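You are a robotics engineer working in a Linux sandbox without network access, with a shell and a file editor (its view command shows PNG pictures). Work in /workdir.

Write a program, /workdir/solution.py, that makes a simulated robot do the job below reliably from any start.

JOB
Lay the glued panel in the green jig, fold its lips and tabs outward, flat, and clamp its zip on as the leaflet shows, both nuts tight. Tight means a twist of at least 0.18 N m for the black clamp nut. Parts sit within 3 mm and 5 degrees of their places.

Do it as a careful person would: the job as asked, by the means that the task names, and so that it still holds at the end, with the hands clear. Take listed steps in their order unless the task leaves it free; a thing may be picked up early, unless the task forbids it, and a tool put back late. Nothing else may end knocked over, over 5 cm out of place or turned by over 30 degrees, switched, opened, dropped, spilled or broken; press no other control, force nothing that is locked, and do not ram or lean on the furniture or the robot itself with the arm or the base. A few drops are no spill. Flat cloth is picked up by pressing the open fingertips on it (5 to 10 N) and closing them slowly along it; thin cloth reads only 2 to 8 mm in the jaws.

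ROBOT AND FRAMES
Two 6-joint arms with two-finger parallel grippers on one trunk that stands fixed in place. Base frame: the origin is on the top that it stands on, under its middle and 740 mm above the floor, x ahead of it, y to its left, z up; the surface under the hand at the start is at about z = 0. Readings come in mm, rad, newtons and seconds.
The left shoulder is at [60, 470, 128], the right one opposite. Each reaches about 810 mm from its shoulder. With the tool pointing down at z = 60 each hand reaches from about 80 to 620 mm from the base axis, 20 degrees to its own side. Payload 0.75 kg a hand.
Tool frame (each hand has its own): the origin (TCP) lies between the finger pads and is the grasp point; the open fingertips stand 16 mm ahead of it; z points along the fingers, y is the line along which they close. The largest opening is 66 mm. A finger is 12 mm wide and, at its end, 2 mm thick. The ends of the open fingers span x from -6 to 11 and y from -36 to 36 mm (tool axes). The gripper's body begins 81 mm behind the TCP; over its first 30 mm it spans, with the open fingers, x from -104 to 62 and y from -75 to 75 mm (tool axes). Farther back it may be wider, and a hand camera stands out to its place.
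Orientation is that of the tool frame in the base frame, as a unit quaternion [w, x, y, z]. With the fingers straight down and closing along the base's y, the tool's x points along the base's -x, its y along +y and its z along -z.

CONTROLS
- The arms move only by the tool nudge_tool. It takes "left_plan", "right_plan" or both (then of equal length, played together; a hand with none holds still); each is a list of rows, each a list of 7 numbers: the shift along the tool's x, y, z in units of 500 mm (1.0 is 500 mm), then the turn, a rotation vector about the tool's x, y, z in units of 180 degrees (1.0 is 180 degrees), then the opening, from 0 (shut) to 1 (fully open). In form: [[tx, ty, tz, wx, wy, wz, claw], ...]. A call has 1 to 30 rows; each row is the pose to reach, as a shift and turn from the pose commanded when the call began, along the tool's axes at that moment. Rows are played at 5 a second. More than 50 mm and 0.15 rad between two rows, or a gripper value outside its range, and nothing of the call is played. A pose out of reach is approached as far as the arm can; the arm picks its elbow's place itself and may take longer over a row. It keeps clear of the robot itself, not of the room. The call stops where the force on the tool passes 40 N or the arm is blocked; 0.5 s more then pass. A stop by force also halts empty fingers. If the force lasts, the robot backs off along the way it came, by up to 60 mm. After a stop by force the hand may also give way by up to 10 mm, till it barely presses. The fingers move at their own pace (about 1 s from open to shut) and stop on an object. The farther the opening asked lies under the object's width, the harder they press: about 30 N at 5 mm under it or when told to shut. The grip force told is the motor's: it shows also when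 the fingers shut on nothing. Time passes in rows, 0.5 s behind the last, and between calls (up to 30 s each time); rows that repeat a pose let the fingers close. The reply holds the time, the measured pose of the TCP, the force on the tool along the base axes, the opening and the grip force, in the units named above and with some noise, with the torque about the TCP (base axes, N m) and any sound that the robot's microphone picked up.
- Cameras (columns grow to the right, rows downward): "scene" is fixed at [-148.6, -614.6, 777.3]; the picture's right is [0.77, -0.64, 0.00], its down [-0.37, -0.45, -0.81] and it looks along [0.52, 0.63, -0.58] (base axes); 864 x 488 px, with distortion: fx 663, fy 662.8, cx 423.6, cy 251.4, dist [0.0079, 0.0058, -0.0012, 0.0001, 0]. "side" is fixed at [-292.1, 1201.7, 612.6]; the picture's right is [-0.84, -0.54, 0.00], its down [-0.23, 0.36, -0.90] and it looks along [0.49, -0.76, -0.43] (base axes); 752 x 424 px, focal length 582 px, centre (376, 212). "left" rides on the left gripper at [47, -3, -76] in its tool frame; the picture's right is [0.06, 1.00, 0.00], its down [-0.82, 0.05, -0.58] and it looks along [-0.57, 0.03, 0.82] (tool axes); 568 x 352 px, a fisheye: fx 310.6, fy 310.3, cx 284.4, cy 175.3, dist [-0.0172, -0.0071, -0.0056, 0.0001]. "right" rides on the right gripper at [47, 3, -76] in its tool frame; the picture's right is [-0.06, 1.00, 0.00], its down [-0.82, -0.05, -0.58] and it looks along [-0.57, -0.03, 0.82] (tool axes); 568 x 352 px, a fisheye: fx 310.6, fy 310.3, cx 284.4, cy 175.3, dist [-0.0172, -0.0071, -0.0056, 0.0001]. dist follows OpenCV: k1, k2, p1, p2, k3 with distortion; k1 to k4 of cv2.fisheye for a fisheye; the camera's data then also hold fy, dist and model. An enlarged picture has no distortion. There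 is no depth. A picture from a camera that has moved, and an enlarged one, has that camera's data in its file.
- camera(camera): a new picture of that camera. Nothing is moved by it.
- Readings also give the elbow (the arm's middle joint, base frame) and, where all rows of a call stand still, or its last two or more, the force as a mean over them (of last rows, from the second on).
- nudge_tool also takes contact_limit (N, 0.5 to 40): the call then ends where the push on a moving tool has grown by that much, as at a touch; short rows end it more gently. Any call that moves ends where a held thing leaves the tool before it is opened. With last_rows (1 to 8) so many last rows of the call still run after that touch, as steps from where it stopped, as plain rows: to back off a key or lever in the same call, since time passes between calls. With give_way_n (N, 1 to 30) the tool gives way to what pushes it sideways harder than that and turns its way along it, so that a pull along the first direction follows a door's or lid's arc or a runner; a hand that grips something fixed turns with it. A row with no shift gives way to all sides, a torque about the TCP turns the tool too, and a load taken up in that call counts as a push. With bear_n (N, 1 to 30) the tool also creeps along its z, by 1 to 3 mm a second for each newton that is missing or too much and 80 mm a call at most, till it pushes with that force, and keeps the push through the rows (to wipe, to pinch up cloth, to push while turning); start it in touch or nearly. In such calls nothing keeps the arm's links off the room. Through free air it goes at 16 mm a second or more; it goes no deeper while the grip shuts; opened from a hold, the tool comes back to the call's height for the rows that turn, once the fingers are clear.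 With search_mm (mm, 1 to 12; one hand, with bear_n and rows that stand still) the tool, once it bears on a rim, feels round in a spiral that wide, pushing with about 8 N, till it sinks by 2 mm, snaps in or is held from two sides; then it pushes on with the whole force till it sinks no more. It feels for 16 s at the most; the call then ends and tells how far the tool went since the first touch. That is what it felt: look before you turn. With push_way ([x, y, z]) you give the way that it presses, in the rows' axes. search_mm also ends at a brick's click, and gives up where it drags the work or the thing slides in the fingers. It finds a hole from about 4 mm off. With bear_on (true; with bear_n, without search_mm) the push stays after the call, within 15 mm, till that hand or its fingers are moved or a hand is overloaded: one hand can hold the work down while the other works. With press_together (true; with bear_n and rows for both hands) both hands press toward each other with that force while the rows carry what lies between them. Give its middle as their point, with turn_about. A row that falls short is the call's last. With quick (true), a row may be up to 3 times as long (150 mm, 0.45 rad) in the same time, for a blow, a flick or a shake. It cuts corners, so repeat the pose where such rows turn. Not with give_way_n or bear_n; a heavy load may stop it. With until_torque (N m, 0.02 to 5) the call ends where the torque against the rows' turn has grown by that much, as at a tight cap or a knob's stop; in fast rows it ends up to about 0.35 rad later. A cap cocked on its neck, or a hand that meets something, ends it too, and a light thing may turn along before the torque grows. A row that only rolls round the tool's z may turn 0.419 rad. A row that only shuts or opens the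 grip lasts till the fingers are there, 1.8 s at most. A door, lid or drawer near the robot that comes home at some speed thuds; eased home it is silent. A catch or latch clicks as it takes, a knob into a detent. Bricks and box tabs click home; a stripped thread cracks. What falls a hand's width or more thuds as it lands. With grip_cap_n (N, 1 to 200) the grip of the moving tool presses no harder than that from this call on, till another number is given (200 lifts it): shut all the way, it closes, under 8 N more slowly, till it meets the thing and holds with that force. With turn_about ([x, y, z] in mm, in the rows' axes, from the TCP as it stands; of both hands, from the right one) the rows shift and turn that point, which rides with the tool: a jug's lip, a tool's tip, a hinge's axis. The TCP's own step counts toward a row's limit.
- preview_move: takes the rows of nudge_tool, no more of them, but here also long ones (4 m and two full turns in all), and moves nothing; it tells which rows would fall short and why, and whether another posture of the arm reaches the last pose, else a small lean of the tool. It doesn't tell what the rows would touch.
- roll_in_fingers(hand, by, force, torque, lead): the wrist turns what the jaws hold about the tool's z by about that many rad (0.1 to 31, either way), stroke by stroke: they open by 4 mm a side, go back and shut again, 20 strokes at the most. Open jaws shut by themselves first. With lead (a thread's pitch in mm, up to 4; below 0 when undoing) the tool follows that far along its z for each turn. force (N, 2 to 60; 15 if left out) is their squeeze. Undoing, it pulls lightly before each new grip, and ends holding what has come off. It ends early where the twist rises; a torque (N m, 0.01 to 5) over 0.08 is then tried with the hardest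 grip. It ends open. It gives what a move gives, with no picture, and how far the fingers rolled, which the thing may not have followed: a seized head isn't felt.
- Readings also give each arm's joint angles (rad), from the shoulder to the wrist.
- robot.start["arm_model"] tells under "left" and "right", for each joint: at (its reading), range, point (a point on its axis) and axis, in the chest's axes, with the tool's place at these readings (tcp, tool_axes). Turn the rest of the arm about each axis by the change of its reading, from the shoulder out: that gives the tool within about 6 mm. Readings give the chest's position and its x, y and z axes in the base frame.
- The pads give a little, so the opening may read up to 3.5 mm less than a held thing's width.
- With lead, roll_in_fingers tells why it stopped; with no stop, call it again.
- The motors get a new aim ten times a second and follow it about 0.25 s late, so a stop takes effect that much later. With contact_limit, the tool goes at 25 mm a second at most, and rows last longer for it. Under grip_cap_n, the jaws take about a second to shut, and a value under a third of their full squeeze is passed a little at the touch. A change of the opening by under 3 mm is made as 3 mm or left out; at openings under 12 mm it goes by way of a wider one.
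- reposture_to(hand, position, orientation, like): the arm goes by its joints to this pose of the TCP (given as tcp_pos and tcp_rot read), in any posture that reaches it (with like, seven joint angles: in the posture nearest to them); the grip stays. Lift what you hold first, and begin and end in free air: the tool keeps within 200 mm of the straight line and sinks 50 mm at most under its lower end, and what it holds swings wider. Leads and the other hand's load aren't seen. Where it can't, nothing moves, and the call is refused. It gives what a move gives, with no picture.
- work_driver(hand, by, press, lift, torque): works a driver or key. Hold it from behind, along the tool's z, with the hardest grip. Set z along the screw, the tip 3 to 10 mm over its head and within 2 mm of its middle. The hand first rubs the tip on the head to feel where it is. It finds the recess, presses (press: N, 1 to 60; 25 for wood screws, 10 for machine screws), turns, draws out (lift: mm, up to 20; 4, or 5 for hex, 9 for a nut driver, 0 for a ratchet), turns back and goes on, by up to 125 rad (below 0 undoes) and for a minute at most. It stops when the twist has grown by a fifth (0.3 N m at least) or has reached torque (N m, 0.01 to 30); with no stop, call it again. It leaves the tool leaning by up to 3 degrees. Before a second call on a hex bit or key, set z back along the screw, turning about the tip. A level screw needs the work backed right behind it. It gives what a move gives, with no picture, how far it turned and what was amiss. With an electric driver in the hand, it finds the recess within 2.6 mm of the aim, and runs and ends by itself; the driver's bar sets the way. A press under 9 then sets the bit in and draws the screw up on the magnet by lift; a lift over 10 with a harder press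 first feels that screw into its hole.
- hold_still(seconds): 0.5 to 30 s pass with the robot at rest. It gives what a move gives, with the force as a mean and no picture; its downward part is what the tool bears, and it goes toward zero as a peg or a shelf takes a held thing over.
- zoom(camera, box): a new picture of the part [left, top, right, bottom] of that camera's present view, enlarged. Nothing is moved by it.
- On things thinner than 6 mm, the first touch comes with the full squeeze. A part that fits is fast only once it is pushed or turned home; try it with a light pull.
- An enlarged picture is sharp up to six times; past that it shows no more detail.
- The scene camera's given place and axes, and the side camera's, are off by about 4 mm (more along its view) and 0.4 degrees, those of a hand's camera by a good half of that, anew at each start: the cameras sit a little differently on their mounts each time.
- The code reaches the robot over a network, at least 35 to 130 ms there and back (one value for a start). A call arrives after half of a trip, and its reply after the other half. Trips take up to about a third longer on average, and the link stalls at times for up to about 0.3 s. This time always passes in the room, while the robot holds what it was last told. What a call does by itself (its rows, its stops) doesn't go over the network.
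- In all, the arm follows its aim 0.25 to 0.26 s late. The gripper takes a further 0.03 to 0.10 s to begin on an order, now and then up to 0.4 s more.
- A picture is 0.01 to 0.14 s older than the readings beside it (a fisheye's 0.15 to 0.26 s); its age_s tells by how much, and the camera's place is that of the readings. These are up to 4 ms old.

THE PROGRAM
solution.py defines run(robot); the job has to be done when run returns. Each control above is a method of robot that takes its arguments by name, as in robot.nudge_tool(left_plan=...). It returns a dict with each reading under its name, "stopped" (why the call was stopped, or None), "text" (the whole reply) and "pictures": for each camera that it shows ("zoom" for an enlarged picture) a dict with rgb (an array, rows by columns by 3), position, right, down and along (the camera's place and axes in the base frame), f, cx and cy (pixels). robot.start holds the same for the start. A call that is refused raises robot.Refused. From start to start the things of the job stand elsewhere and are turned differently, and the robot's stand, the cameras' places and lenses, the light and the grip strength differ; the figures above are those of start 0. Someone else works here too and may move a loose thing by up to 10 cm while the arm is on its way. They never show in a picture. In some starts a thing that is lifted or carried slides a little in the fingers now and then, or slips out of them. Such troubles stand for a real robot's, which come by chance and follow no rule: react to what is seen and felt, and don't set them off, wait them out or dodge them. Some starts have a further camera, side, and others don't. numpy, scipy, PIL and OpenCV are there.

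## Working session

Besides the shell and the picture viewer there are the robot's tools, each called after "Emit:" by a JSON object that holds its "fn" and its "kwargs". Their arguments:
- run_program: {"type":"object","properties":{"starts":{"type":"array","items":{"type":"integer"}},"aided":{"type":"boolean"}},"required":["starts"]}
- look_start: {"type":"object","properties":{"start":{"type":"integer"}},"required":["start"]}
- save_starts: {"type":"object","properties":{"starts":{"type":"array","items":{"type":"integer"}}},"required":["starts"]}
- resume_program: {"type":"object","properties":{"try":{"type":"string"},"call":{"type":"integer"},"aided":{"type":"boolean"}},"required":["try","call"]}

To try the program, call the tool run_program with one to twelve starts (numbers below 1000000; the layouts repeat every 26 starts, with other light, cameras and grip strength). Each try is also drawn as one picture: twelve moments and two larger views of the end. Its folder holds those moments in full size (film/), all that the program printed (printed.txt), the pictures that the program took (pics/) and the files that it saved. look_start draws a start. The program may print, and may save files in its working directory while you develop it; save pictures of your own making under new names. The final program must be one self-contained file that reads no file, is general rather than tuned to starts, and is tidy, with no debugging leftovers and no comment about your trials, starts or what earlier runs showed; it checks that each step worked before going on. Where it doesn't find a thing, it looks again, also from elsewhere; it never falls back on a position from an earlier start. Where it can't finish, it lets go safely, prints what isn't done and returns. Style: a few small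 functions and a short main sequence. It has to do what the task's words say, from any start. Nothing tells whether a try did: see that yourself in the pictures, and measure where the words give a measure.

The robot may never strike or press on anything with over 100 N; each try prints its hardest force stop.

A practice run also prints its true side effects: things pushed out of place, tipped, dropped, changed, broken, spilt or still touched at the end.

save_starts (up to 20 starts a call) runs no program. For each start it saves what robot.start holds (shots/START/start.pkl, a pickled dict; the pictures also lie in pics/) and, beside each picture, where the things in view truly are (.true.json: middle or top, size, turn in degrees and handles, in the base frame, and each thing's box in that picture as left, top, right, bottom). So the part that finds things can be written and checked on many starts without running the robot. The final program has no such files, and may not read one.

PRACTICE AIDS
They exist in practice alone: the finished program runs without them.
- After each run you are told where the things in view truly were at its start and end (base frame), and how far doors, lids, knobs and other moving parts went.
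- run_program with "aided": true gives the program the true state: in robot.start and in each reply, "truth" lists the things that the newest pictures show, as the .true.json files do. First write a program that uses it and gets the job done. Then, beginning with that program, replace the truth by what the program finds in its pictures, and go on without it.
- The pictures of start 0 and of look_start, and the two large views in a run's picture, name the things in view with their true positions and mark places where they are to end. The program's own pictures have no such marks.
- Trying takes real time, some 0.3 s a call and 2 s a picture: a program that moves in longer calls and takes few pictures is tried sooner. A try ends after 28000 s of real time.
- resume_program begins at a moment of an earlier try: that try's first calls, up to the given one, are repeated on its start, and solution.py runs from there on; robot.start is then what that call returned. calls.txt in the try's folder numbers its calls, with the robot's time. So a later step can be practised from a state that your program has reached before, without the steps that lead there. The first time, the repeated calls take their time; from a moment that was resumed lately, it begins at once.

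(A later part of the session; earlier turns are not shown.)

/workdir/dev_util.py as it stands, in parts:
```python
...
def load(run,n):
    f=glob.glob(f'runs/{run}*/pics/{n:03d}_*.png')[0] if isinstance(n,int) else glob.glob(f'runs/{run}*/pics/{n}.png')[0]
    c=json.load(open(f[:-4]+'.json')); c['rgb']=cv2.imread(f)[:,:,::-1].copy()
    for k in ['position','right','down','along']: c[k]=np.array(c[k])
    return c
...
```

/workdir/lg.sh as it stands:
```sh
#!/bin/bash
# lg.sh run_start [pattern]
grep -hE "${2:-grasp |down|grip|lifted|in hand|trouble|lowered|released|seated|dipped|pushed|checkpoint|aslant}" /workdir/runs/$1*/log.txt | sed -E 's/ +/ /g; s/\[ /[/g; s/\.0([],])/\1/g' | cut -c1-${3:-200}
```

Emit:
{"fn": "run_program", "kwargs": {"starts": [2,3,5,6,7,9,10,11,12], "aided": true}}

```text
start 2: the program ran to its end; ended at 856 s after 483 calls; force stops 0; side effects: none; picture: runs/051_start2/film.png
truly, at the start (base frame, mm): glued purse panel middle [298.0, 412.0, 15.0], turned -76.0 degrees; black zip middle [300.0, -128.0, 17.0], turned -7.0 degrees; white stiffener frame middle [292.0, -194.0, 15.0], turned -7.0 degrees; red press pad middle [438.0, 115.0, 17.0], turned -90.0 degrees; press bar middle [502.0, 115.0, 18.0], turned -90.0 degrees; black clamp nut middle [482.0, 475.0, 8.0], turned 19.0 degrees; black clamp nut middle [471.0, 389.0, 8.0], turned 16.0 degrees; zip rest middle [296.0, -161.0, 7.0], turned -97.0 degrees; bar rest middle [470.0, 115.0, 7.0], turned -90.0 degrees; lower window lip middle [321.0, 418.0, 19.0], turned to 68.0 degrees (shut 0.0, open 110.0); upper window lip middle [334.0, 421.0, 19.0], turned to 68.0 degrees (shut 0.0, open 110.0); panel rest middle [298.0, 412.0, 7.0], turned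 -76.0 degrees; first end tab middle [306.0, 503.0, 18.0], turned to 68.0 degrees (shut 0.0, open 110.0); leaflet middle [633.0, 70.0, 133.0], turned -90.0 degrees; slotted plate middle [370.0, -365.0, 17.0], turned 0.0 degrees; plate rest middle [370.0, -365.0, 7.0], turned -90.0 degrees
truly, at the end (base frame, mm): glued purse panel middle [306.0, 115.0, 21.0], turned -90.0 degrees; black zip middle [336.0, 115.0, 25.0], turned -90.0 degrees; white stiffener frame middle [336.0, 117.0, 24.0], turned -90.0 degrees; red press pad middle [335.0, 116.0, 28.0], turned -90.0 degrees; press bar middle [336.0, 114.0, 36.0], turned -90.0 degrees; black clamp nut middle [335.0, 250.0, 47.0], turned -121.0 degrees; black clamp nut middle [335.0, -20.0, 47.0], turned -104.0 degrees; panel rest middle [298.0, 412.0, 7.0], turned -76.0 degrees; letter e type middle [388.0, -467.0, 20.0], turned -90.0 degrees; letter r type middle [388.0, -511.0, 20.0], turned 90.0 degrees; slotted plate middle [370.0, -365.0, 17.0], turned 0.0 degrees; letter t type middle [442.0, -489.0, 20.0], turned -90.0 degrees; plate rest middle [370.0, -365.0, 7.0], turned -90.0 degrees; letter m type middle [442.0, -533.0, 20.0], turned -90.0 degrees; type board middle [415.0, -555.0, 5.0], turned -90.0 degrees; leaflet middle [609.0, -555.0, 133.0], turned -90.0 degrees
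truly, parts that move: lower window lip turns from 0 (shut) to 110 (open) degrees: 68 at the start, -0 to 68 on the way, -0 at the end; upper window lip turns from 0 (shut) to 110 (open) degrees: 68 at the start, 0.4 to 68 on the way, 0.4 at the end; first end tab turns from 0 (shut) to 110 (open) degrees: 68 at the start, -0 to 68 on the way, -0 at the end; second end tab turns from 0 (shut) to 110 (open) degrees: 68 at the start, -0 to 68 on the way, -0 at the end

start 3: the program ran to its end; ended at 713 s after 403 calls; force stops 0; side effects: none; picture: runs/051_start3/film.png
truly, at the start (base frame, mm): glued purse panel middle [320.0, 402.0, 15.0], turned -91.0 degrees; black zip middle [223.0, -78.0, 17.0], turned -23.0 degrees; white stiffener frame middle [197.0, -139.0, 15.0], turned -23.0 degrees; red press pad middle [428.0, 98.0, 17.0], turned -91.0 degrees; press bar middle [492.0, 97.0, 18.0], turned -91.0 degrees; black clamp nut middle [426.0, 416.0, 8.0], turned 67.0 degrees; black clamp nut middle [444.0, 296.0, 8.0], turned 142.0 degrees; letter e type middle [388.0, -467.0, 20.0], turned -90.0 degrees; letter r type middle [388.0, -511.0, 20.0], turned 90.0 degrees; letter t type middle [442.0, -489.0, 20.0], turned -90.0 degrees; letter m type middle [442.0, -533.0, 20.0], turned -90.0 degrees; slotted plate middle [370.0, -365.0, 17.0], turned 0.0 degrees; type board middle [415.0, -555.0, 5.0], turned -90.0 degrees; plate rest middle [370.0, -365.0, 7.0], turned -90.0 degrees; upper window lip middle [357.0, 401.0, 19.0], turned to 68.0 degrees (shut 0.0, open 110.0); lower window lip middle [344.0, 401.0, 19.0], turned to 68.0 degrees (shut 0.0, open 110.0)
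truly, at the end (base frame, mm): glued purse panel middle [305.0, 115.0, 21.0], turned -90.0 degrees; black zip middle [335.0, 115.0, 25.0], turned -90.0 degrees; white stiffener frame middle [333.0, 114.0, 24.0], turned -90.0 degrees; red press pad middle [335.0, 115.0, 28.0], turned -90.0 degrees; press bar middle [336.0, 114.0, 36.0], turned -90.0 degrees; black clamp nut middle [335.0, -20.0, 47.0], turned -17.0 degrees; black clamp nut middle [335.0, 250.0, 47.0], turned 74.0 degrees; panel rest middle [320.0, 402.0, 7.0], turned -91.0 degrees; letter e type middle [388.0, -467.0, 20.0], turned -90.0 degrees; letter r type middle [388.0, -511.0, 20.0], turned 90.0 degrees; slotted plate middle [370.0, -365.0, 17.0], turned 0.0 degrees; plate rest middle [370.0, -365.0, 7.0], turned -90.0 degrees; letter t type middle [442.0, -489.0, 20.0], turned -90.0 degrees; letter m type middle [442.0, -533.0, 20.0], turned -90.0 degrees; type board middle [415.0, -555.0, 5.0], turned -90.0 degrees; leaflet middle [609.0, -555.0, 133.0], turned -90.0 degrees
truly, parts that move: upper window lip turns from 0 (shut) to 110 (open) degrees: 68 at the start, -0 to 68 on the way, -0 at the end; lower window lip turns from 0 (shut) to 110 (open) degrees: 68 at the start, -0 to 68 on the way, -0 at the end; second end tab turns from 0 (shut) to 110 (open) degrees: 68 at the start, -0 to 68 on the way, 0 at the end; first end tab turns from 0 (shut) to 110 (open) degrees: 68 at the start, -0 to 68 on the way, -0 at the end

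start 5: the program ran to its end; ended at 874 s after 485 calls; force stops 0; side effects: none; picture: runs/051_start5/film.png
truly, at the start (base frame, mm): glued purse panel middle [342.0, 429.0, 15.0], turned -94.0 degrees; black zip middle [313.0, -144.0, 17.0], turned 21.0 degrees; white stiffener frame middle [336.0, -205.0, 15.0], turned 21.0 degrees; red press pad middle [438.0, 115.0, 17.0], turned -90.0 degrees; press bar middle [502.0, 115.0, 18.0], turned -90.0 degrees; black clamp nut middle [460.0, 392.0, 8.0], turned -108.0 degrees; black clamp nut middle [464.0, 472.0, 8.0], turned 59.0 degrees; letter e type middle [388.0, -467.0, 20.0], turned -90.0 degrees; letter r type middle [388.0, -511.0, 20.0], turned 90.0 degrees; letter t type middle [442.0, -489.0, 20.0], turned -90.0 degrees; letter m type middle [442.0, -533.0, 20.0], turned -90.0 degrees; slotted plate middle [370.0, -365.0, 17.0], turned 0.0 degrees; type board middle [415.0, -555.0, 5.0], turned -90.0 degrees; plate rest middle [370.0, -365.0, 7.0], turned -90.0 degrees; leaflet middle [609.0, -555.0, 133.0], turned -90.0 degrees; lower window lip middle [366.0, 428.0, 19.0], turned to 68.0 degrees (shut 0.0, open 110.0)
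truly, at the end (base frame, mm): glued purse panel middle [305.0, 114.0, 21.0], turned -90.0 degrees; black zip middle [335.0, 116.0, 25.0], turned -90.0 degrees; white stiffener frame middle [336.0, 114.0, 24.0], turned 90.0 degrees; red press pad middle [335.0, 115.0, 28.0], turned -90.0 degrees; press bar middle [336.0, 116.0, 36.0], turned -90.0 degrees; black clamp nut middle [335.0, 250.0, 47.0], turned -3.0 degrees; black clamp nut middle [335.0, -20.0, 47.0], turned -17.0 degrees; letter e type middle [388.0, -467.0, 20.0], turned -90.0 degrees; panel rest middle [342.0, 429.0, 7.0], turned -94.0 degrees; letter r type middle [388.0, -511.0, 20.0], turned 90.0 degrees; slotted plate middle [370.0, -365.0, 17.0], turned 0.0 degrees; plate rest middle [370.0, -365.0, 7.0], turned -90.0 degrees; letter t type middle [442.0, -489.0, 20.0], turned -90.0 degrees; letter m type middle [442.0, -533.0, 20.0], turned -90.0 degrees; type board middle [415.0, -555.0, 5.0], turned -90.0 degrees; leaflet middle [609.0, -555.0, 133.0], turned -90.0 degrees
truly, parts that move: lower window lip turns from 0 (shut) to 110 (open) degrees: 68 at the start, -0 to 68 on the way, -0 at the end; upper window lip turns from 0 (shut) to 110 (open) degrees: 68 at the start, -0 to 68 on the way, -0 at the end; second end tab turns from 0 (shut) to 110 (open) degrees: 68 at the start, 0 to 68 on the way, -0 at the end; first end tab turns from 0 (shut) to 110 (open) degrees: 68 at the start, -0 to 68 on the way, -0 at the end

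start 6: the program ran to its end; ended at 769 s after 431 calls; force stops 0; side effects: none; picture: runs/051_start6/film.png
truly, at the start (base frame, mm): glued purse panel middle [276.0, 423.0, 15.0], turned -104.0 degrees; black zip middle [324.0, -134.0, 17.0], turned 25.0 degrees; white stiffener frame middle [351.0, -194.0, 15.0], turned 25.0 degrees; red press pad middle [438.0, 115.0, 17.0], turned -90.0 degrees; press bar middle [502.0, 115.0, 18.0], turned -90.0 degrees; black clamp nut middle [444.0, 322.0, 8.0], turned -79.0 degrees; black clamp nut middle [447.0, 408.0, 8.0], turned 74.0 degrees; letter e type middle [388.0, -467.0, 20.0], turned -90.0 degrees; letter r type middle [388.0, -511.0, 20.0], turned 90.0 degrees; letter t type middle [442.0, -489.0, 20.0], turned -90.0 degrees; letter m type middle [442.0, -533.0, 20.0], turned -90.0 degrees; slotted plate middle [370.0, -365.0, 17.0], turned 0.0 degrees; type board middle [415.0, -555.0, 5.0], turned -90.0 degrees; plate rest middle [370.0, -365.0, 7.0], turned -90.0 degrees; leaflet middle [609.0, -555.0, 133.0], turned -90.0 degrees; upper window lip middle [312.0, 414.0, 19.0], turned to 68.0 degrees (shut 0.0, open 110.0)
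truly, at the end (base frame, mm): glued purse panel middle [305.0, 116.0, 21.0], turned -90.0 degrees; black zip middle [335.0, 115.0, 25.0], turned -90.0 degrees; white stiffener frame middle [335.0, 116.0, 24.0], turned 91.0 degrees; red press pad middle [335.0, 116.0, 28.0], turned -90.0 degrees; press bar middle [336.0, 116.0, 36.0], turned -90.0 degrees; black clamp nut middle [335.0, -20.0, 47.0], turned 143.0 degrees; black clamp nut middle [335.0, 250.0, 47.0], turned -30.0 degrees; panel rest middle [276.0, 423.0, 7.0], turned -104.0 degrees; letter e type middle [388.0, -467.0, 20.0], turned -90.0 degrees; letter r type middle [388.0, -511.0, 20.0], turned 90.0 degrees; slotted plate middle [370.0, -365.0, 17.0], turned 0.0 degrees; plate rest middle [370.0, -365.0, 7.0], turned -90.0 degrees; letter t type middle [442.0, -489.0, 20.0], turned -90.0 degrees; letter m type middle [442.0, -533.0, 20.0], turned -90.0 degrees; type board middle [415.0, -555.0, 5.0], turned -90.0 degrees; leaflet middle [609.0, -555.0, 133.0], turned -90.0 degrees
truly, parts that move: upper window lip turns from 0 (shut) to 110 (open) degrees: 68 at the start, -0 to 68 on the way, -0 at the end; lower window lip turns from 0 (shut) to 110 (open) degrees: 68 at the start, -0 to 68 on the way, -0 at the end; second end tab turns from 0 (shut) to 110 (open) degrees: 68 at the start, -0 to 68 on the way, -0 at the end; first end tab turns from 0 (shut) to 110 (open) degrees: 68 at the start, -0 to 68 on the way, -0 at the end

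start 7: the program ran to its end; ended at 845 s after 484 calls; force stops 0; side effects: none; picture: runs/051_start7/film.png
truly, at the start (base frame, mm): glued purse panel middle [244.0, 433.0, 15.0], turned -91.0 degrees; black zip middle [224.0, -87.0, 17.0], turned -9.0 degrees; white stiffener frame middle [214.0, -152.0, 15.0], turned -9.0 degrees; red press pad middle [438.0, 115.0, 17.0], turned -90.0 degrees; press bar middle [502.0, 115.0, 18.0], turned -90.0 degrees; black clamp nut middle [433.0, 463.0, 8.0], turned 174.0 degrees; black clamp nut middle [415.0, 315.0, 8.0], turned -116.0 degrees; second end tab middle [274.0, 347.0, 18.0], turned to 68.0 degrees (shut 0.0, open 110.0); zip rest middle [219.0, -119.0, 7.0], turned -99.0 degrees; upper window lip middle [281.0, 432.0, 19.0], turned to 68.0 degrees (shut 0.0, open 110.0); lower window lip middle [268.0, 433.0, 19.0], turned to 68.0 degrees (shut 0.0, open 110.0); panel rest middle [244.0, 433.0, 7.0], turned -91.0 degrees; first end tab middle [275.0, 518.0, 18.0], turned to 68.0 degrees (shut 0.0, open 110.0); bar rest middle [470.0, 115.0, 7.0], turned -90.0 degrees; leaflet middle [637.0, 84.0, 133.0], turned -91.0 degrees; slotted plate middle [370.0, -365.0, 17.0], turned 0.0 degrees
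truly, at the end (base frame, mm): glued purse panel middle [305.0, 116.0, 21.0], turned -90.0 degrees; black zip middle [335.0, 116.0, 25.0], turned -90.0 degrees; white stiffener frame middle [336.0, 117.0, 24.0], turned -90.0 degrees; red press pad middle [336.0, 115.0, 28.0], turned -90.0 degrees; press bar middle [336.0, 114.0, 36.0], turned -90.0 degrees; black clamp nut middle [336.0, -20.0, 47.0], turned 178.0 degrees; black clamp nut middle [335.0, 250.0, 47.0], turned -151.0 degrees; letter e type middle [388.0, -467.0, 20.0], turned -90.0 degrees; letter r type middle [388.0, -511.0, 20.0], turned 90.0 degrees; panel rest middle [244.0, 433.0, 7.0], turned -91.0 degrees; slotted plate middle [370.0, -365.0, 17.0], turned 0.0 degrees; letter t type middle [442.0, -489.0, 20.0], turned -90.0 degrees; plate rest middle [370.0, -365.0, 7.0], turned -90.0 degrees; letter m type middle [442.0, -533.0, 20.0], turned -90.0 degrees; type board middle [415.0, -555.0, 5.0], turned -90.0 degrees; leaflet middle [609.0, -555.0, 133.0], turned -90.0 degrees
truly, parts that move: second end tab turns from 0 (shut) to 110 (open) degrees: 68 at the start, -0 to 68 on the way, 0 at the end; upper window lip turns from 0 (shut) to 110 (open) degrees: 68 at the start, -0 to 68 on the way, -0 at the end; lower window lip turns from 0 (shut) to 110 (open) degrees: 68 at the start, -0 to 68 on the way, -0 at the end; first end tab turns from 0 (shut) to 110 (open) degrees: 68 at the start, -0 to 68 on the way, -0 at the end

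start 9: the program ran to its end; ended at 829 s after 464 calls; force stops 0; side effects: none; picture: runs/051_start9/film.png
truly, at the start (base frame, mm): glued purse panel middle [311.0, 412.0, 15.0], turned -90.0 degrees; black zip middle [287.0, -105.0, 17.0], turned -15.0 degrees; white stiffener frame middle [270.0, -169.0, 15.0], turned -15.0 degrees; red press pad middle [430.0, 105.0, 17.0], turned -92.0 degrees; press bar middle [494.0, 103.0, 18.0], turned -92.0 degrees; black clamp nut middle [470.0, 441.0, 8.0], turned -74.0 degrees; black clamp nut middle [102.0, 273.0, 8.0], turned 130.0 degrees; letter e type middle [388.0, -467.0, 20.0], turned -90.0 degrees; letter r type middle [388.0, -511.0, 20.0], turned 90.0 degrees; letter t type middle [442.0, -489.0, 20.0], turned -90.0 degrees; letter m type middle [442.0, -533.0, 20.0], turned -90.0 degrees; slotted plate middle [370.0, -365.0, 17.0], turned 0.0 degrees; type board middle [415.0, -555.0, 5.0], turned -90.0 degrees; plate rest middle [370.0, -365.0, 7.0], turned -90.0 degrees; leaflet middle [609.0, -555.0, 133.0], turned -90.0 degrees; lower window lip middle [335.0, 413.0, 19.0], turned to 68.0 degrees (shut 0.0, open 110.0)
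truly, at the end (base frame, mm): glued purse panel middle [306.0, 114.0, 21.0], turned -90.0 degrees; black zip middle [336.0, 115.0, 25.0], turned -90.0 degrees; white stiffener frame middle [337.0, 113.0, 24.0], turned -90.0 degrees; red press pad middle [335.0, 115.0, 28.0], turned -90.0 degrees; press bar middle [335.0, 114.0, 36.0], turned -90.0 degrees; black clamp nut middle [336.0, 250.0, 47.0], turned -166.0 degrees; black clamp nut middle [335.0, -20.0, 47.0], turned 119.0 degrees; panel rest middle [311.0, 413.0, 7.0], turned -90.0 degrees; letter e type middle [388.0, -467.0, 20.0], turned -90.0 degrees; letter r type middle [388.0, -511.0, 20.0], turned 90.0 degrees; slotted plate middle [370.0, -365.0, 17.0], turned 0.0 degrees; plate rest middle [370.0, -365.0, 7.0], turned -90.0 degrees; letter t type middle [442.0, -489.0, 20.0], turned -90.0 degrees; letter m type middle [442.0, -533.0, 20.0], turned -90.0 degrees; type board middle [415.0, -555.0, 5.0], turned -90.0 degrees; leaflet middle [609.0, -555.0, 133.0], turned -90.0 degrees
truly, parts that move: lower window lip turns from 0 (shut) to 110 (open) degrees: 68 at the start, -0 to 68 on the way, -0 at the end; upper window lip turns from 0 (shut) to 110 (open) degrees: 68 at the start, -0 to 68 on the way, -0 at the end; second end tab turns from 0 (shut) to 110 (open) degrees: 68 at the start, -0 to 68 on the way, 0 at the end; first end tab turns from 0 (shut) to 110 (open) degrees: 68 at the start, -0 to 68 on the way, -0 at the end

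start 10: the program ran to its end; ended at 819 s after 476 calls; force stops 0; side effects: none; picture: runs/051_start10/film.png
truly, at the start (base frame, mm): glued purse panel middle [299.0, 475.0, 15.0], turned -82.0 degrees; black zip middle [196.0, -60.0, 17.0], turned -9.0 degrees; white stiffener frame middle [185.0, -125.0, 15.0], turned -9.0 degrees; red press pad middle [376.0, 145.0, 17.0], turned -90.0 degrees; press bar middle [440.0, 145.0, 18.0], turned -90.0 degrees; black clamp nut middle [177.0, 357.0, 8.0], turned 15.0 degrees; black clamp nut middle [497.0, 444.0, 8.0], turned 108.0 degrees; letter m type middle [392.0, -483.0, 20.0], turned -90.0 degrees; letter t type middle [392.0, -439.0, 20.0], turned -90.0 degrees; letter r type middle [338.0, -461.0, 20.0], turned 90.0 degrees; leaflet middle [559.0, -505.0, 133.0], turned -90.0 degrees; letter e type middle [338.0, -417.0, 20.0], turned -90.0 degrees; type board middle [365.0, -505.0, 5.0], turned -90.0 degrees; lower window lip middle [322.0, 479.0, 19.0], turned to 68.0 degrees (shut 0.0, open 110.0); upper window lip middle [335.0, 481.0, 19.0], turned to 68.0 degrees (shut 0.0, open 110.0); slotted plate middle [320.0, -315.0, 17.0], turned 0.0 degrees
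truly, at the end (base frame, mm): glued purse panel middle [255.0, 165.0, 21.0], turned -90.0 degrees; black zip middle [286.0, 165.0, 25.0], turned -90.0 degrees; white stiffener frame middle [287.0, 166.0, 24.0], turned -90.0 degrees; red press pad middle [286.0, 165.0, 28.0], turned -90.0 degrees; press bar middle [286.0, 165.0, 36.0], turned -90.0 degrees; black clamp nut middle [286.0, 300.0, 47.0], turned -2.0 degrees; black clamp nut middle [285.0, 30.0, 47.0], turned -140.0 degrees; letter r type middle [338.0, -461.0, 20.0], turned 90.0 degrees; panel rest middle [299.0, 475.0, 7.0], turned -82.0 degrees; letter e type middle [338.0, -417.0, 20.0], turned -90.0 degrees; letter m type middle [392.0, -483.0, 20.0], turned -90.0 degrees; letter t type middle [392.0, -439.0, 20.0], turned -90.0 degrees; type board middle [365.0, -505.0, 5.0], turned -90.0 degrees; slotted plate middle [320.0, -315.0, 17.0], turned 0.0 degrees; plate rest middle [320.0, -315.0, 7.0], turned -90.0 degrees; leaflet middle [559.0, -505.0, 133.0], turned -90.0 degrees
truly, parts that move: lower window lip turns from 0 (shut) to 110 (open) degrees: 68 at the start, -0 to 68 on the way, -0 at the end; upper window lip turns from 0 (shut) to 110 (open) degrees: 68 at the start, -0 to 68 on the way, -0 at the end; second end tab turns from 0 (shut) to 110 (open) degrees: 68 at the start, -0 to 68 on the way, -0 at the end; first end tab turns from 0 (shut) to 110 (open) degrees: 68 at the start, -0 to 68 on the way, -0 at the end

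start 11: the program ran to its end; ended at 815 s after 465 calls; force stops 0; side effects: none; picture: runs/051_start11/film.png
truly, at the start (base frame, mm): glued purse panel middle [269.0, 401.0, 15.0], turned -95.0 degrees; black zip middle [369.0, -98.0, 17.0], turned -1.0 degrees; white stiffener frame middle [367.0, -164.0, 15.0], turned -1.0 degrees; red press pad middle [432.0, 113.0, 17.0], turned -86.0 degrees; press bar middle [495.0, 117.0, 18.0], turned -86.0 degrees; black clamp nut middle [383.0, 353.0, 8.0], turned -92.0 degrees; black clamp nut middle [433.0, 264.0, 8.0], turned -112.0 degrees; letter e type middle [388.0, -467.0, 20.0], turned -90.0 degrees; letter r type middle [388.0, -511.0, 20.0], turned 90.0 degrees; letter t type middle [442.0, -489.0, 20.0], turned -90.0 degrees; letter m type middle [442.0, -533.0, 20.0], turned -90.0 degrees; slotted plate middle [370.0, -365.0, 17.0], turned 0.0 degrees; type board middle [415.0, -555.0, 5.0], turned -90.0 degrees; plate rest middle [370.0, -365.0, 7.0], turned -90.0 degrees; leaflet middle [609.0, -555.0, 133.0], turned -90.0 degrees; upper window lip middle [306.0, 399.0, 19.0], turned to 68.0 degrees (shut 0.0, open 110.0)
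truly, at the end (base frame, mm): glued purse panel middle [306.0, 116.0, 21.0], turned -90.0 degrees; black zip middle [336.0, 116.0, 25.0], turned -90.0 degrees; white stiffener frame middle [337.0, 116.0, 24.0], turned 90.0 degrees; red press pad middle [336.0, 116.0, 28.0], turned -90.0 degrees; press bar middle [335.0, 115.0, 36.0], turned -90.0 degrees; black clamp nut middle [336.0, 250.0, 47.0], turned -157.0 degrees; black clamp nut middle [336.0, -20.0, 47.0], turned -174.0 degrees; letter e type middle [388.0, -467.0, 20.0], turned -90.0 degrees; letter r type middle [388.0, -511.0, 20.0], turned 90.0 degrees; panel rest middle [269.0, 401.0, 7.0], turned -95.0 degrees; slotted plate middle [370.0, -365.0, 17.0], turned 0.0 degrees; letter t type middle [442.0, -489.0, 20.0], turned -90.0 degrees; plate rest middle [370.0, -365.0, 7.0], turned -90.0 degrees; letter m type middle [442.0, -533.0, 20.0], turned -90.0 degrees; type board middle [415.0, -555.0, 5.0], turned -90.0 degrees; leaflet middle [609.0, -555.0, 133.0], turned -90.0 degrees
truly, parts that move: upper window lip turns from 0 (shut) to 110 (open) degrees: 68 at the start, -0 to 68 on the way, -0 at the end; lower window lip turns from 0 (shut) to 110 (open) degrees: 68 at the start, -0 to 68 on the way, -0 at the end; second end tab turns from 0 (shut) to 110 (open) degrees: 68 at the start, -0 to 68 on the way, -0 at the end; first end tab turns from 0 (shut) to 110 (open) degrees: 68 at the start, -0 to 68 on the way, -0 at the end

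start 12: the program ran to its end; ended at 789 s after 436 calls; force stops 0; side effects: none; picture: runs/051_start12/film.png
truly, at the start (base frame, mm): glued purse panel middle [262.0, 402.0, 15.0], turned -81.0 degrees; black zip middle [270.0, -143.0, 17.0], turned -25.0 degrees; white stiffener frame middle [241.0, -202.0, 15.0], turned -25.0 degrees; red press pad middle [431.0, 112.0, 17.0], turned -89.0 degrees; press bar middle [495.0, 114.0, 18.0], turned -89.0 degrees; black clamp nut middle [432.0, 309.0, 8.0], turned -48.0 degrees; black clamp nut middle [522.0, 421.0, 8.0], turned 77.0 degrees; letter e type middle [388.0, -467.0, 20.0], turned -90.0 degrees; letter r type middle [388.0, -511.0, 20.0], turned 90.0 degrees; letter t type middle [442.0, -489.0, 20.0], turned -90.0 degrees; letter m type middle [442.0, -533.0, 20.0], turned -90.0 degrees; type board middle [415.0, -555.0, 5.0], turned -90.0 degrees; slotted plate middle [370.0, -365.0, 17.0], turned 0.0 degrees; plate rest middle [370.0, -365.0, 7.0], turned -90.0 degrees; leaflet middle [609.0, -555.0, 133.0], turned -90.0 degrees; lower window lip middle [285.0, 405.0, 19.0], turned to 68.0 degrees (shut 0.0, open 110.0)
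truly, at the end (base frame, mm): glued purse panel middle [305.0, 114.0, 21.0], turned -90.0 degrees; black zip middle [336.0, 114.0, 25.0], turned -90.0 degrees; white stiffener frame middle [336.0, 112.0, 24.0], turned -90.0 degrees; red press pad middle [336.0, 115.0, 28.0], turned -90.0 degrees; press bar middle [335.0, 115.0, 36.0], turned -90.0 degrees; black clamp nut middle [335.0, 250.0, 47.0], turned -100.0 degrees; black clamp nut middle [335.0, -20.0, 47.0], turned 73.0 degrees; letter e type middle [388.0, -467.0, 20.0], turned -90.0 degrees; panel rest middle [262.0, 402.0, 7.0], turned -81.0 degrees; letter r type middle [388.0, -511.0, 20.0], turned 90.0 degrees; slotted plate middle [370.0, -365.0, 17.0], turned 0.0 degrees; plate rest middle [370.0, -365.0, 7.0], turned -90.0 degrees; letter t type middle [442.0, -489.0, 20.0], turned -90.0 degrees; letter m type middle [442.0, -533.0, 20.0], turned -90.0 degrees; type board middle [415.0, -555.0, 5.0], turned -90.0 degrees; leaflet middle [609.0, -555.0, 133.0], turned -90.0 degrees
truly, parts that move: lower window lip turns from 0 (shut) to 110 (open) degrees: 68 at the start, -0 to 68 on the way, -0 at the end; upper window lip turns from 0 (shut) to 110 (open) degrees: 68 at the start, -0 to 68 on the way, -0 at the end; second end tab turns from 0 (shut) to 110 (open) degrees: 68 at the start, -0 to 68 on the way, -0 at the end; first end tab turns from 0 (shut) to 110 (open) degrees: 68 at the start, -0 to 68 on the way, -0 at the end
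```

```bash
cd /workdir && cp -r src bak/src_051; for s in 2 3 5 6 7 9 10 11 12; do echo == $s; ./lg.sh 051_start$s 'trouble|seated|twists' 130; done
```

```text
== 2
[68] seated? panel [0.21 -0.34 0.19 -0.07 -0.35 -0.24] TRUE [305, 115, 21] y-90.0 t0 [20, 21]
[132] seated? zip [-0.37 -2.51 -0.34 0.07 0.55 0.06] TRUE [335, 114, 25] y-90.0 t1 [22, 28]
[172] seated? frame [0.18 1.3 -0.67 0.15 0.94 0.11] TRUE [335, 117, 24] y-90.0 t1 [23, 25]
[214] seated? pad [-1.7 1.2 1.62 1.58 0.03 0.65] TRUE [333, 116, 31] y-89.0 t2 [25, 38]
[258] seated? pad [-0.15 1.04 -1.41 -0.11 -0.09 -0.05] TRUE [335, 116, 28] y-90.0 t0 [25, 31]
[302] seated? bar [0.4 -1.03 -0.76 0.13 -0.8 0.31] TRUE [336, 114, 36] y-90.0 t0 [32, 40]
[388] twists [0.2, 0.4, 0.45]
[395] trouble the nut is no longer where it was 40.9 TRUE [568, 366, 8] y16.0 t0 [0, 15]
[479] twists [0.19, 0.27, 0.32, 0.35]
== 3
[58] seated? panel [0.43 0.46 0.2 -0.08 -0.37 -0.06] TRUE [306, 115, 21] y-90.0 t0 [20, 21]
[118] seated? zip [0.62 -2.46 -0.72 -0. 0.65 0.14] TRUE [336, 114, 25] y-90.0 t0 [23, 28]
[154] seated? frame [-0.62 -0.47 -0.95 -0.03 2.6 0.07] TRUE [335, 115, 24] y-90.0 t0 [24, 25]
[192] seated? pad [-0.85 0.68 -1.39 0. 0.05 0.12] TRUE [335, 116, 28] y-90.0 t0 [25, 31]
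[243] seated? bar [0.24 -1.19 -0.78 0.19 -0.6 0.2 ] TRUE [336, 114, 36] y-90.0 t0 [32, 40]
[314] twists [0.32, 0.4]
[399] twists [0.18, 0.29, 0.3, 0.31, 0.32]
== 5
[61] seated? panel [0.17 0.16 0.25 0.02 -0.43 0.02] TRUE [305, 115, 21] y-90.0 t0 [20, 21]
[97] trouble the right hand was stopped: stopped in row 5 (right hand): the held thing left the tool; the commanded pose is now th
[115] trouble the fingers missed the zip 14.6 TRUE [323, -134, 17] y20.0 t0 [14, 19]
[151] seated? zip [0.11 -2.42 -0.53 -0. 0.74 0.11] TRUE [336, 114, 25] y-90.0 t0 [23, 28]
[193] seated? frame [2.28 1.91 1.67 1.16 2.35 -0.24] TRUE [338, 117, 27] y90.0 t1 [24, 30]
[230] seated? frame [0.82 -0.8 -0.74 -0.08 2.77 0.02] TRUE [337, 114, 24] y90.0 t0 [24, 25]
[271] seated? pad [-0.27 -0.43 -1.4 0.07 0.01 0.02] TRUE [335, 115, 28] y-90.0 t0 [25, 31]
[326] seated? bar [0.23 0.95 -0.73 -0.02 -0.86 0.07] TRUE [336, 116, 36] y-90.0 t0 [32, 40]
[401] twists [0.33, 0.36]
[480] twists [0.2, 0.33, 0.3, 0.33, 0.32]
== 6
[60] seated? panel [-0.2 0.55 0.29 -0.07 -0.33 0.32] TRUE [305, 115, 21] y-90.0 t0 [20, 21]
[125] seated? zip [-0.65 -2.49 -0.34 0.01 1.03 0.03] TRUE [335, 114, 25] y-90.0 t0 [23, 28]
[166] seated? frame [0.18 1.02 -0.72 -0.11 2.95 0.28] TRUE [335, 116, 24] y90.0 t0 [24, 25]
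[212] seated? pad [0.46 0.85 -1.28 -0.04 0.14 -0.33] TRUE [335, 116, 28] y-90.0 t0 [25, 31]
[258] seated? bar [1.02 0.64 -0.79 0.12 -0.63 0.12] TRUE [336, 116, 36] y-90.0 t0 [32, 40]
[340] twists [0.23, 0.26, 0.31, 0.35]
[427] twists [0.16, 0.21, 0.26, 0.28, 0.26, 0.31, 0.39]
== 7
[44] trouble the left hand was stopped: stopped in row 9 (left hand): the held thing left the tool; the commanded pose is now the 
[90] seated? panel [-0.21 0.05 0.29 -0.02 -0.44 -0.51] TRUE [305, 115, 21] y-90.0 t0 [20, 21]
[146] seated? zip [0.33 2.55 -0.39 0.04 1.06 -0.05] TRUE [336, 115, 25] y-90.0 t0 [23, 28]
[192] seated? frame [-0.35 1.28 -0.69 0.01 3.3 -0.48] TRUE [336, 117, 24] y-90.0 t0 [24, 25]
[230] seated? pad [-0.01 0.31 -1.27 0.02 0.3 0.11] TRUE [336, 115, 28] y-90.0 t0 [25, 31]
[279] seated? bar [1.03 -3.02 21.24 0.22 -0.62 0.15] TRUE [337, 113, 58] y-90.0 t0 [54, 62]
[319] seated? bar [0.55 -0.78 -0.8 0.12 -0.67 0.14] TRUE [336, 114, 36] y-90.0 t0 [32, 40]
[398] twists [0.2, 0.43, 0.42]
[480] twists [0.25, 0.3, 0.33, 0.31]
== 9
[63] seated? panel [0.2 -0.33 0.32 -0.13 -0.4 -0.14] TRUE [305, 114, 21] y-90.0 t0 [20, 21]
[124] seated? zip [0.23 -2.51 -0.35 0.02 0.97 -0.23] TRUE [336, 115, 25] y-90.0 t0 [23, 28]
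[161] seated? frame [3.03 3.24 1.75 1.34 2.12 -0.24] TRUE [339, 118, 27] y-90.0 t1 [24, 30]
[197] seated? frame [1.41 -2.33 -0.6 -0.02 3.16 0.26] TRUE [337, 113, 24] y-90.0 t0 [24, 25]
[238] seated? pad [-0.42 -0.27 -1.31 -0.06 0.19 -0.06] TRUE [335, 115, 28] y-90.0 t0 [25, 31]
[284] seated? bar [-0.43 -0.89 -0.63 0.22 -1.04 0.28] TRUE [335, 114, 36] y-90.0 t0 [32, 40]
[378] twists [0.22, 0.23, 0.28, 0.29, 0.31, 0.34]
[460] twists [0.28, 0.27, 0.3, 0.32, 0.32]
== 10
[71] seated? panel [-0.34 0.22 0.25 -0.04 -0.45 -0.05] TRUE [255, 165, 21] y-90.0 t0 [20, 21]
[128] seated? zip [0.8 -2.51 -0.84 0.08 0.87 0.01] TRUE [286, 164, 25] y-90.0 t0 [23, 28]
[170] seated? frame [0.35 0.89 -0.9 0.03 2.67 0.01] TRUE [287, 166, 24] y-90.0 t0 [24, 25]
[216] seated? pad [-0.33 -0.61 -1.37 -0.03 0.09 0.05] TRUE [286, 165, 28] y-90.0 t0 [25, 31]
[266] trouble the bar is no longer where it was 46.1 TRUE [285, 161, 58] y-90.0 t0 [54, 62]
[272] seated? bar [-0.62 -4.29 21.28 0.09 -0.84 -0.21] TRUE [285, 161, 58] y-90.0 t0 [54, 62]
[306] seated? bar [-0.04 0.11 -0.82 0.19 -1.01 0.06] TRUE [286, 165, 36] y-90.0 t0 [32, 40]
[386] twists [0.09, 0.29, 0.37, 0.36]
[472] twists [-0.03, 0.35, 0.4]
== 11
[63] seated? panel [-0.34 -0.01 0.18 0.01 -0.35 -0.33] TRUE [305, 115, 21] y-90.0 t0 [20, 21]
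[124] seated? zip [0.61 -7.36 3.32 -2.35 0.14 0.1 ] TRUE [336, 111, 29] y-90.0 t2 [22, 37]
[163] seated? zip [0.18 -2.52 -0.72 0.02 0.52 0.06] TRUE [336, 114, 25] y-90.0 t0 [23, 28]
[210] seated? frame [0.82 0.48 -0.8 0.09 2.78 0. ] TRUE [337, 116, 24] y90.0 t0 [24, 25]
[247] seated? pad [0.06 0.65 -1.42 0.05 -0.01 0.02] TRUE [336, 116, 28] y-90.0 t0 [25, 31]
[297] seated? bar [-0.72 0.03 -0.69 0.2 -1.04 0.03] TRUE [335, 115, 36] y-90.0 t0 [32, 40]
[381] twists [0.18, 0.29, 0.34, 0.35]
[461] twists [0.21, 0.28, 0.3, 0.3, 0.38, 0.38]
== 12
[60] seated? panel [-0.45 0.6 0.28 -0.07 -0.4 -0.32] TRUE [305, 116, 21] y-90.0 t0 [20, 21]
[125] seated? zip [0.52 -2.56 -0.52 -0.03 1.29 0.03] TRUE [336, 114, 25] y-90.0 t0 [23, 28]
[160] seated? frame [0.98 1.54 1.65 1.34 1.46 -0.18] TRUE [337, 116, 27] y-90.0 t1 [24, 30]
[188] seated? frame [-0.38 -1.3 -0.65 -0.16 1.68 0.17] TRUE [336, 114, 24] y-90.0 t0 [24, 25]
[223] seated? pad [-0.17 0.44 -1.27 -0.07 0.58 -0.08] TRUE [336, 115, 28] y-90.0 t0 [25, 31]
[272] seated? bar [-0.19 -0.17 -0.68 0.17 -0.89 0.41] TRUE [335, 115, 36] y-90.0 t0 [32, 40]
[346] twists [0.21, 0.35, 0.38]
[432] twists [0.23, 0.27, 0.3, 0.35, 0.36]
```

```bash
cd /workdir && cat > tr.py <<'EOF'
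import pickle,sys
def trace(run,name,a=0,b=10**9):
    D=pickle.load(open(f'runs/{run}/rec.pkl','rb')); last=None
    for i,(k,kw,r) in enumerate(D['calls'],1):
        for t in r.get('truth',[]):
            if name in t['name'] and a<=i<=b:
                s=(t['centre'],t.get('yaw'),t.get('tilt'),t.get('foot_top_z'))
                if s!=last: print(i,k,s); last=s
if __name__=='__main__': trace(sys.argv[1],sys.argv[2],*map(int,sys.argv[3:]))
EOF
for s in 3 12 9; do echo == $s; python3 tr.py 051_start$s frame 140; done; ./lg.sh 051_start3 '^\[(1[4-9][0-9]|2[0-4][0-9])\] (in hand|dipped|pushed|lowered|released|grasp |seated)' 220;
```

```text
== 3
140 nudge_tool ([335.0, 114.0, 31.0], -90.0, 0, [30.0, 33.0])
141 nudge_tool ([336.0, 115.0, 34.0], -90.0, 0, [33.0, 35.0])
142 nudge_tool ([335.0, 113.0, 29.0], -90.0, 1, [27.0, 31.0])
143 nudge_tool ([335.0, 114.0, 31.0], -90.0, 1, [30.0, 33.0])
145 nudge_tool ([335.0, 114.0, 28.0], -90.0, 0, [27.0, 30.0])
146 nudge_tool ([335.0, 115.0, 26.0], -90.0, 0, [25.0, 27.0])
147 nudge_tool ([335.0, 115.0, 27.0], -90.0, 0, [25.0, 28.0])
148 nudge_tool ([335.0, 115.0, 24.0], -90.0, 0, [24.0, 25.0])
185 nudge_tool ([335.0, 115.0, 24.0], -90.0, 0, [23.0, 25.0])
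186 nudge_tool ([336.0, 115.0, 24.0], -90.0, 0, [23.0, 25.0])
187 nudge_tool ([334.0, 115.0, 24.0], -90.0, 0, [23.0, 25.0])
236 nudge_tool ([334.0, 115.0, 25.0], -90.0, 3, [23.0, 26.0])
237 nudge_tool ([334.0, 115.0, 25.0], -90.0, 3, [23.0, 27.0])
238 nudge_tool ([333.0, 114.0, 24.0], -90.0, 0, [23.0, 25.0])
== 12
140 nudge_tool ([336.0, 116.0, 46.0], -89.0, 0, [45.0, 47.0])
142 nudge_tool ([338.0, 115.0, 33.0], -90.0, 0, [32.0, 34.0])
143 nudge_tool ([337.0, 115.0, 33.0], -90.0, 0, [32.0, 34.0])
144 nudge_tool ([338.0, 113.0, 31.0], -90.0, 0, [30.0, 32.0])
145 nudge_tool ([337.0, 116.0, 35.0], -90.0, 0, [34.0, 37.0])
146 nudge_tool ([338.0, 114.0, 32.0], -90.0, 0, [31.0, 33.0])
147 nudge_tool ([337.0, 115.0, 31.0], -90.0, 0, [30.0, 33.0])
148 nudge_tool ([337.0, 115.0, 34.0], -90.0, 0, [32.0, 35.0])
149 camera ([337.0, 115.0, 33.0], -90.0, 0, [32.0, 35.0])
150 nudge_tool ([337.0, 115.0, 29.0], -90.0, 0, [28.0, 30.0])
151 nudge_tool ([338.0, 117.0, 28.0], -90.0, 1, [26.0, 30.0])
152 nudge_tool ([338.0, 117.0, 27.0], -90.0, 1, [24.0, 30.0])
153 nudge_tool ([338.0, 117.0, 27.0], -90.0, 2, [24.0, 30.0])
154 nudge_tool ([337.0, 116.0, 27.0], -90.0, 1, [24.0, 30.0])
175 nudge_tool ([338.0, 115.0, 46.0], -90.0, 1, [43.0, 49.0])
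176 nudge_tool ([336.0, 116.0, 44.0], -90.0, 1, [42.0, 45.0])
178 nudge_tool ([336.0, 114.0, 32.0], -90.0, 1, [31.0, 34.0])
180 nudge_tool ([336.0, 114.0, 29.0], -90.0, 1, [28.0, 30.0])
181 nudge_tool ([336.0, 114.0, 26.0], -90.0, 0, [25.0, 27.0])
183 nudge_tool ([336.0, 114.0, 24.0], -90.0, 0, [24.0, 25.0])
217 nudge_tool ([336.0, 114.0, 24.0], -90.0, 0, [23.0, 25.0])
218 nudge_tool ([336.0, 112.0, 24.0], -90.0, 0, [23.0, 25.0])
264 nudge_tool ([336.0, 112.0, 25.0], -90.0, 2, [23.0, 26.0])
265 nudge_tool ([336.0, 112.0, 24.0], -90.0, 0, [23.0, 25.0])
== 9
140 nudge_tool ([270.0, -169.0, 32.0], -15.0, 0, [31.0, 33.0])
141 nudge_tool ([336.0, 114.0, 41.0], -90.0, 1, [39.0, 42.0])
143 nudge_tool ([336.0, 114.0, 28.0], -90.0, 0, [27.0, 29.0])
144 nudge_tool ([336.0, 113.0, 30.0], -90.0, 1, [29.0, 32.0])
145 nudge_tool ([337.0, 116.0, 34.0], -90.0, 0, [33.0, 36.0])
146 nudge_tool ([337.0, 114.0, 35.0], -90.0, 0, [33.0, 36.0])
147 nudge_tool ([338.0, 115.0, 35.0], -90.0, 0, [34.0, 37.0])
148 nudge_tool ([338.0, 115.0, 33.0], -90.0, 0, [32.0, 34.0])
149 nudge_tool ([335.0, 115.0, 34.0], -90.0, 1, [33.0, 35.0])
151 nudge_tool ([337.0, 115.0, 31.0], -90.0, 0, [30.0, 33.0])
152 nudge_tool ([337.0, 116.0, 30.0], -90.0, 0, [28.0, 31.0])
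153 nudge_tool ([338.0, 116.0, 28.0], -90.0, 1, [25.0, 30.0])
154 nudge_tool ([338.0, 117.0, 31.0], -90.0, 1, [28.0, 34.0])
155 nudge_tool ([339.0, 118.0, 27.0], -90.0, 1, [24.0, 30.0])
172 nudge_tool ([338.0, 117.0, 27.0], -91.0, 1, [24.0, 30.0])
173 nudge_tool ([340.0, 117.0, 45.0], -91.0, 2, [41.0, 48.0])
174 nudge_tool ([336.0, 113.0, 44.0], -91.0, 2, [42.0, 46.0])
176 nudge_tool ([336.0, 115.0, 34.0], -90.0, 1, [33.0, 35.0])
177 nudge_tool ([336.0, 114.0, 34.0], -90.0, 1, [33.0, 35.0])
178 nudge_tool ([336.0, 114.0, 34.0], -90.0, 1, [33.0, 36.0])
179 nudge_tool ([336.0, 114.0, 35.0], -90.0, 1, [33.0, 36.0])
182 nudge_tool ([336.0, 114.0, 35.0], -90.0, 1, [34.0, 36.0])
184 nudge_tool ([336.0, 114.0, 30.0], -90.0, 1, [29.0, 31.0])
185 nudge_tool ([336.0, 114.0, 29.0], -90.0, 1, [28.0, 30.0])
186 nudge_tool ([337.0, 114.0, 26.0], -90.0, 1, [25.0, 27.0])
187 nudge_tool ([337.0, 113.0, 26.0], -90.0, 1, [25.0, 27.0])
189 nudge_tool ([337.0, 113.0, 26.0], -90.0, 1, [25.0, 28.0])
190 nudge_tool ([337.0, 113.0, 26.0], -90.0, 1, [24.0, 28.0])
192 nudge_tool ([337.0, 113.0, 24.0], -90.0, 0, [24.0, 25.0])
231 nudge_tool ([337.0, 113.0, 24.0], -90.0, 0, [23.0, 25.0])
[144] in hand True 0.4 80/83 e16/16 s-0.19 [47.36 -0.43 20.2 122.6 121.75 11.28] in jig [-0.65 -1.43 30.1 -0.5 0.15 0.14] TRUE [335, 114, 31] y-90.0 t1 [30, 33]
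[147] lowered [-0.02 -0.48 25.45 0.22 -0.19 0.21] [5. 8.1 -0.1] TRUE [335, 115, 27] y-90.0 t0 [25, 28]
[148] released TRUE [335, 115, 24] y-90.0 t0 [24, 25]
[154] seated? frame [-0.62 -0.47 -0.95 -0.03 2.6 0.07] TRUE [335, 115, 24] y-90.0 t0 [24, 25]
[158] grasp pad left 0 -90 0 30
[174] in hand True 1.4 68/68 e12/12 s-0.16 [1.26 0.15 12.6 126.91 127.57 0.46] in jig [-1.5 -2.11 44.76 -0.35 0.15 -0.08] TRUE [334, 115, 49] y-90.0 t0 [46, 53]
[180] in hand True 0.2 68/68 e12/12 s-0.06 [0.56 0.17 12.92 -126.93 -127.55 -0.55] in jig [0.42 -0.38 35.22 0.02 0.24 0.07] TRUE [336, 117, 40] y-90.0 t0 [37, 43]
[182] in hand True 0.0 68/68 e12/12 s-0.03 [0.1 0.19 13. -126.88 -127.49 -0.52] in jig [0.57 -0.77 35.15 0.1 0.29 0.11] TRUE [336, 117, 40] y-90.0 t0 [37, 43]
[183] dipped [-0.22 6.47 33.69 3.35 0.01 0.42] [-6.6 8.3 -3.6] TRUE [335, 124, 39] y-90.0 t3 [29, 49]
[184] pushed [0.49 -1.9 32.4 3.07 -0.08 0.36] [-8.9 11.9 -1.8] TRUE [336, 116, 38] y-90.0 t3 [28, 47]
[186] lowered [0.3 -2.1 27.89 1.68 -0.05 0.25] [-1.2 0.7 -0.9] TRUE [335, 115, 33] y-90.0 t2 [26, 40]
[187] released TRUE [335, 116, 28] y-90.0 t0 [25, 31]
[192] seated? pad [-0.85 0.68 -1.39 0. 0.05 0.12] TRUE [335, 116, 28] y-90.0 t0 [25, 31]
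[196] grasp bar left 0 -90 0 30
[216] in hand True 0.3 58/76 e4/4 s0.00 [1.81 0.29 7.98 -127.06 -127.46 -0.06] in jig [0.19 3.38 65.09 0.33 0.32 -0.18] TRUE [335, 117, 69] y-90.0 t0 [65, 74]
[224] in hand True 0.2 64/75 e4/4 s-0.00 [2.54 0.19 8.49 126.97 127.23 0.41] in jig [-0.13 0.04 58.43 -0.5 -0.22 -0.16] TRUE [335, 114, 63] y-90.0 t1 [59, 67]
[228] in hand True 0.0 58/75 e4/4 s-0.03 [2.75 0.2 8.26 127.01 127.32 0.4 ] in jig [0.31 -0.15 58.4 0.07 -0.05 -0.03] TRUE [335, 114, 63] y-90.0 t1 [57, 68]
[237] lowered [0.78 0.13 32.07 0.1 -0.11 -0.02] [0.8 2.8 -0.5] TRUE [336, 114, 37] y-90.0 t0 [32, 41]
[238] released TRUE [336, 114, 36] y-90.0 t0 [32, 40]
[243] seated? bar [0.24 -1.19 -0.78 0.19 -0.6 0.2 ] TRUE [336, 114, 36] y-90.0 t0 [32, 40]
```

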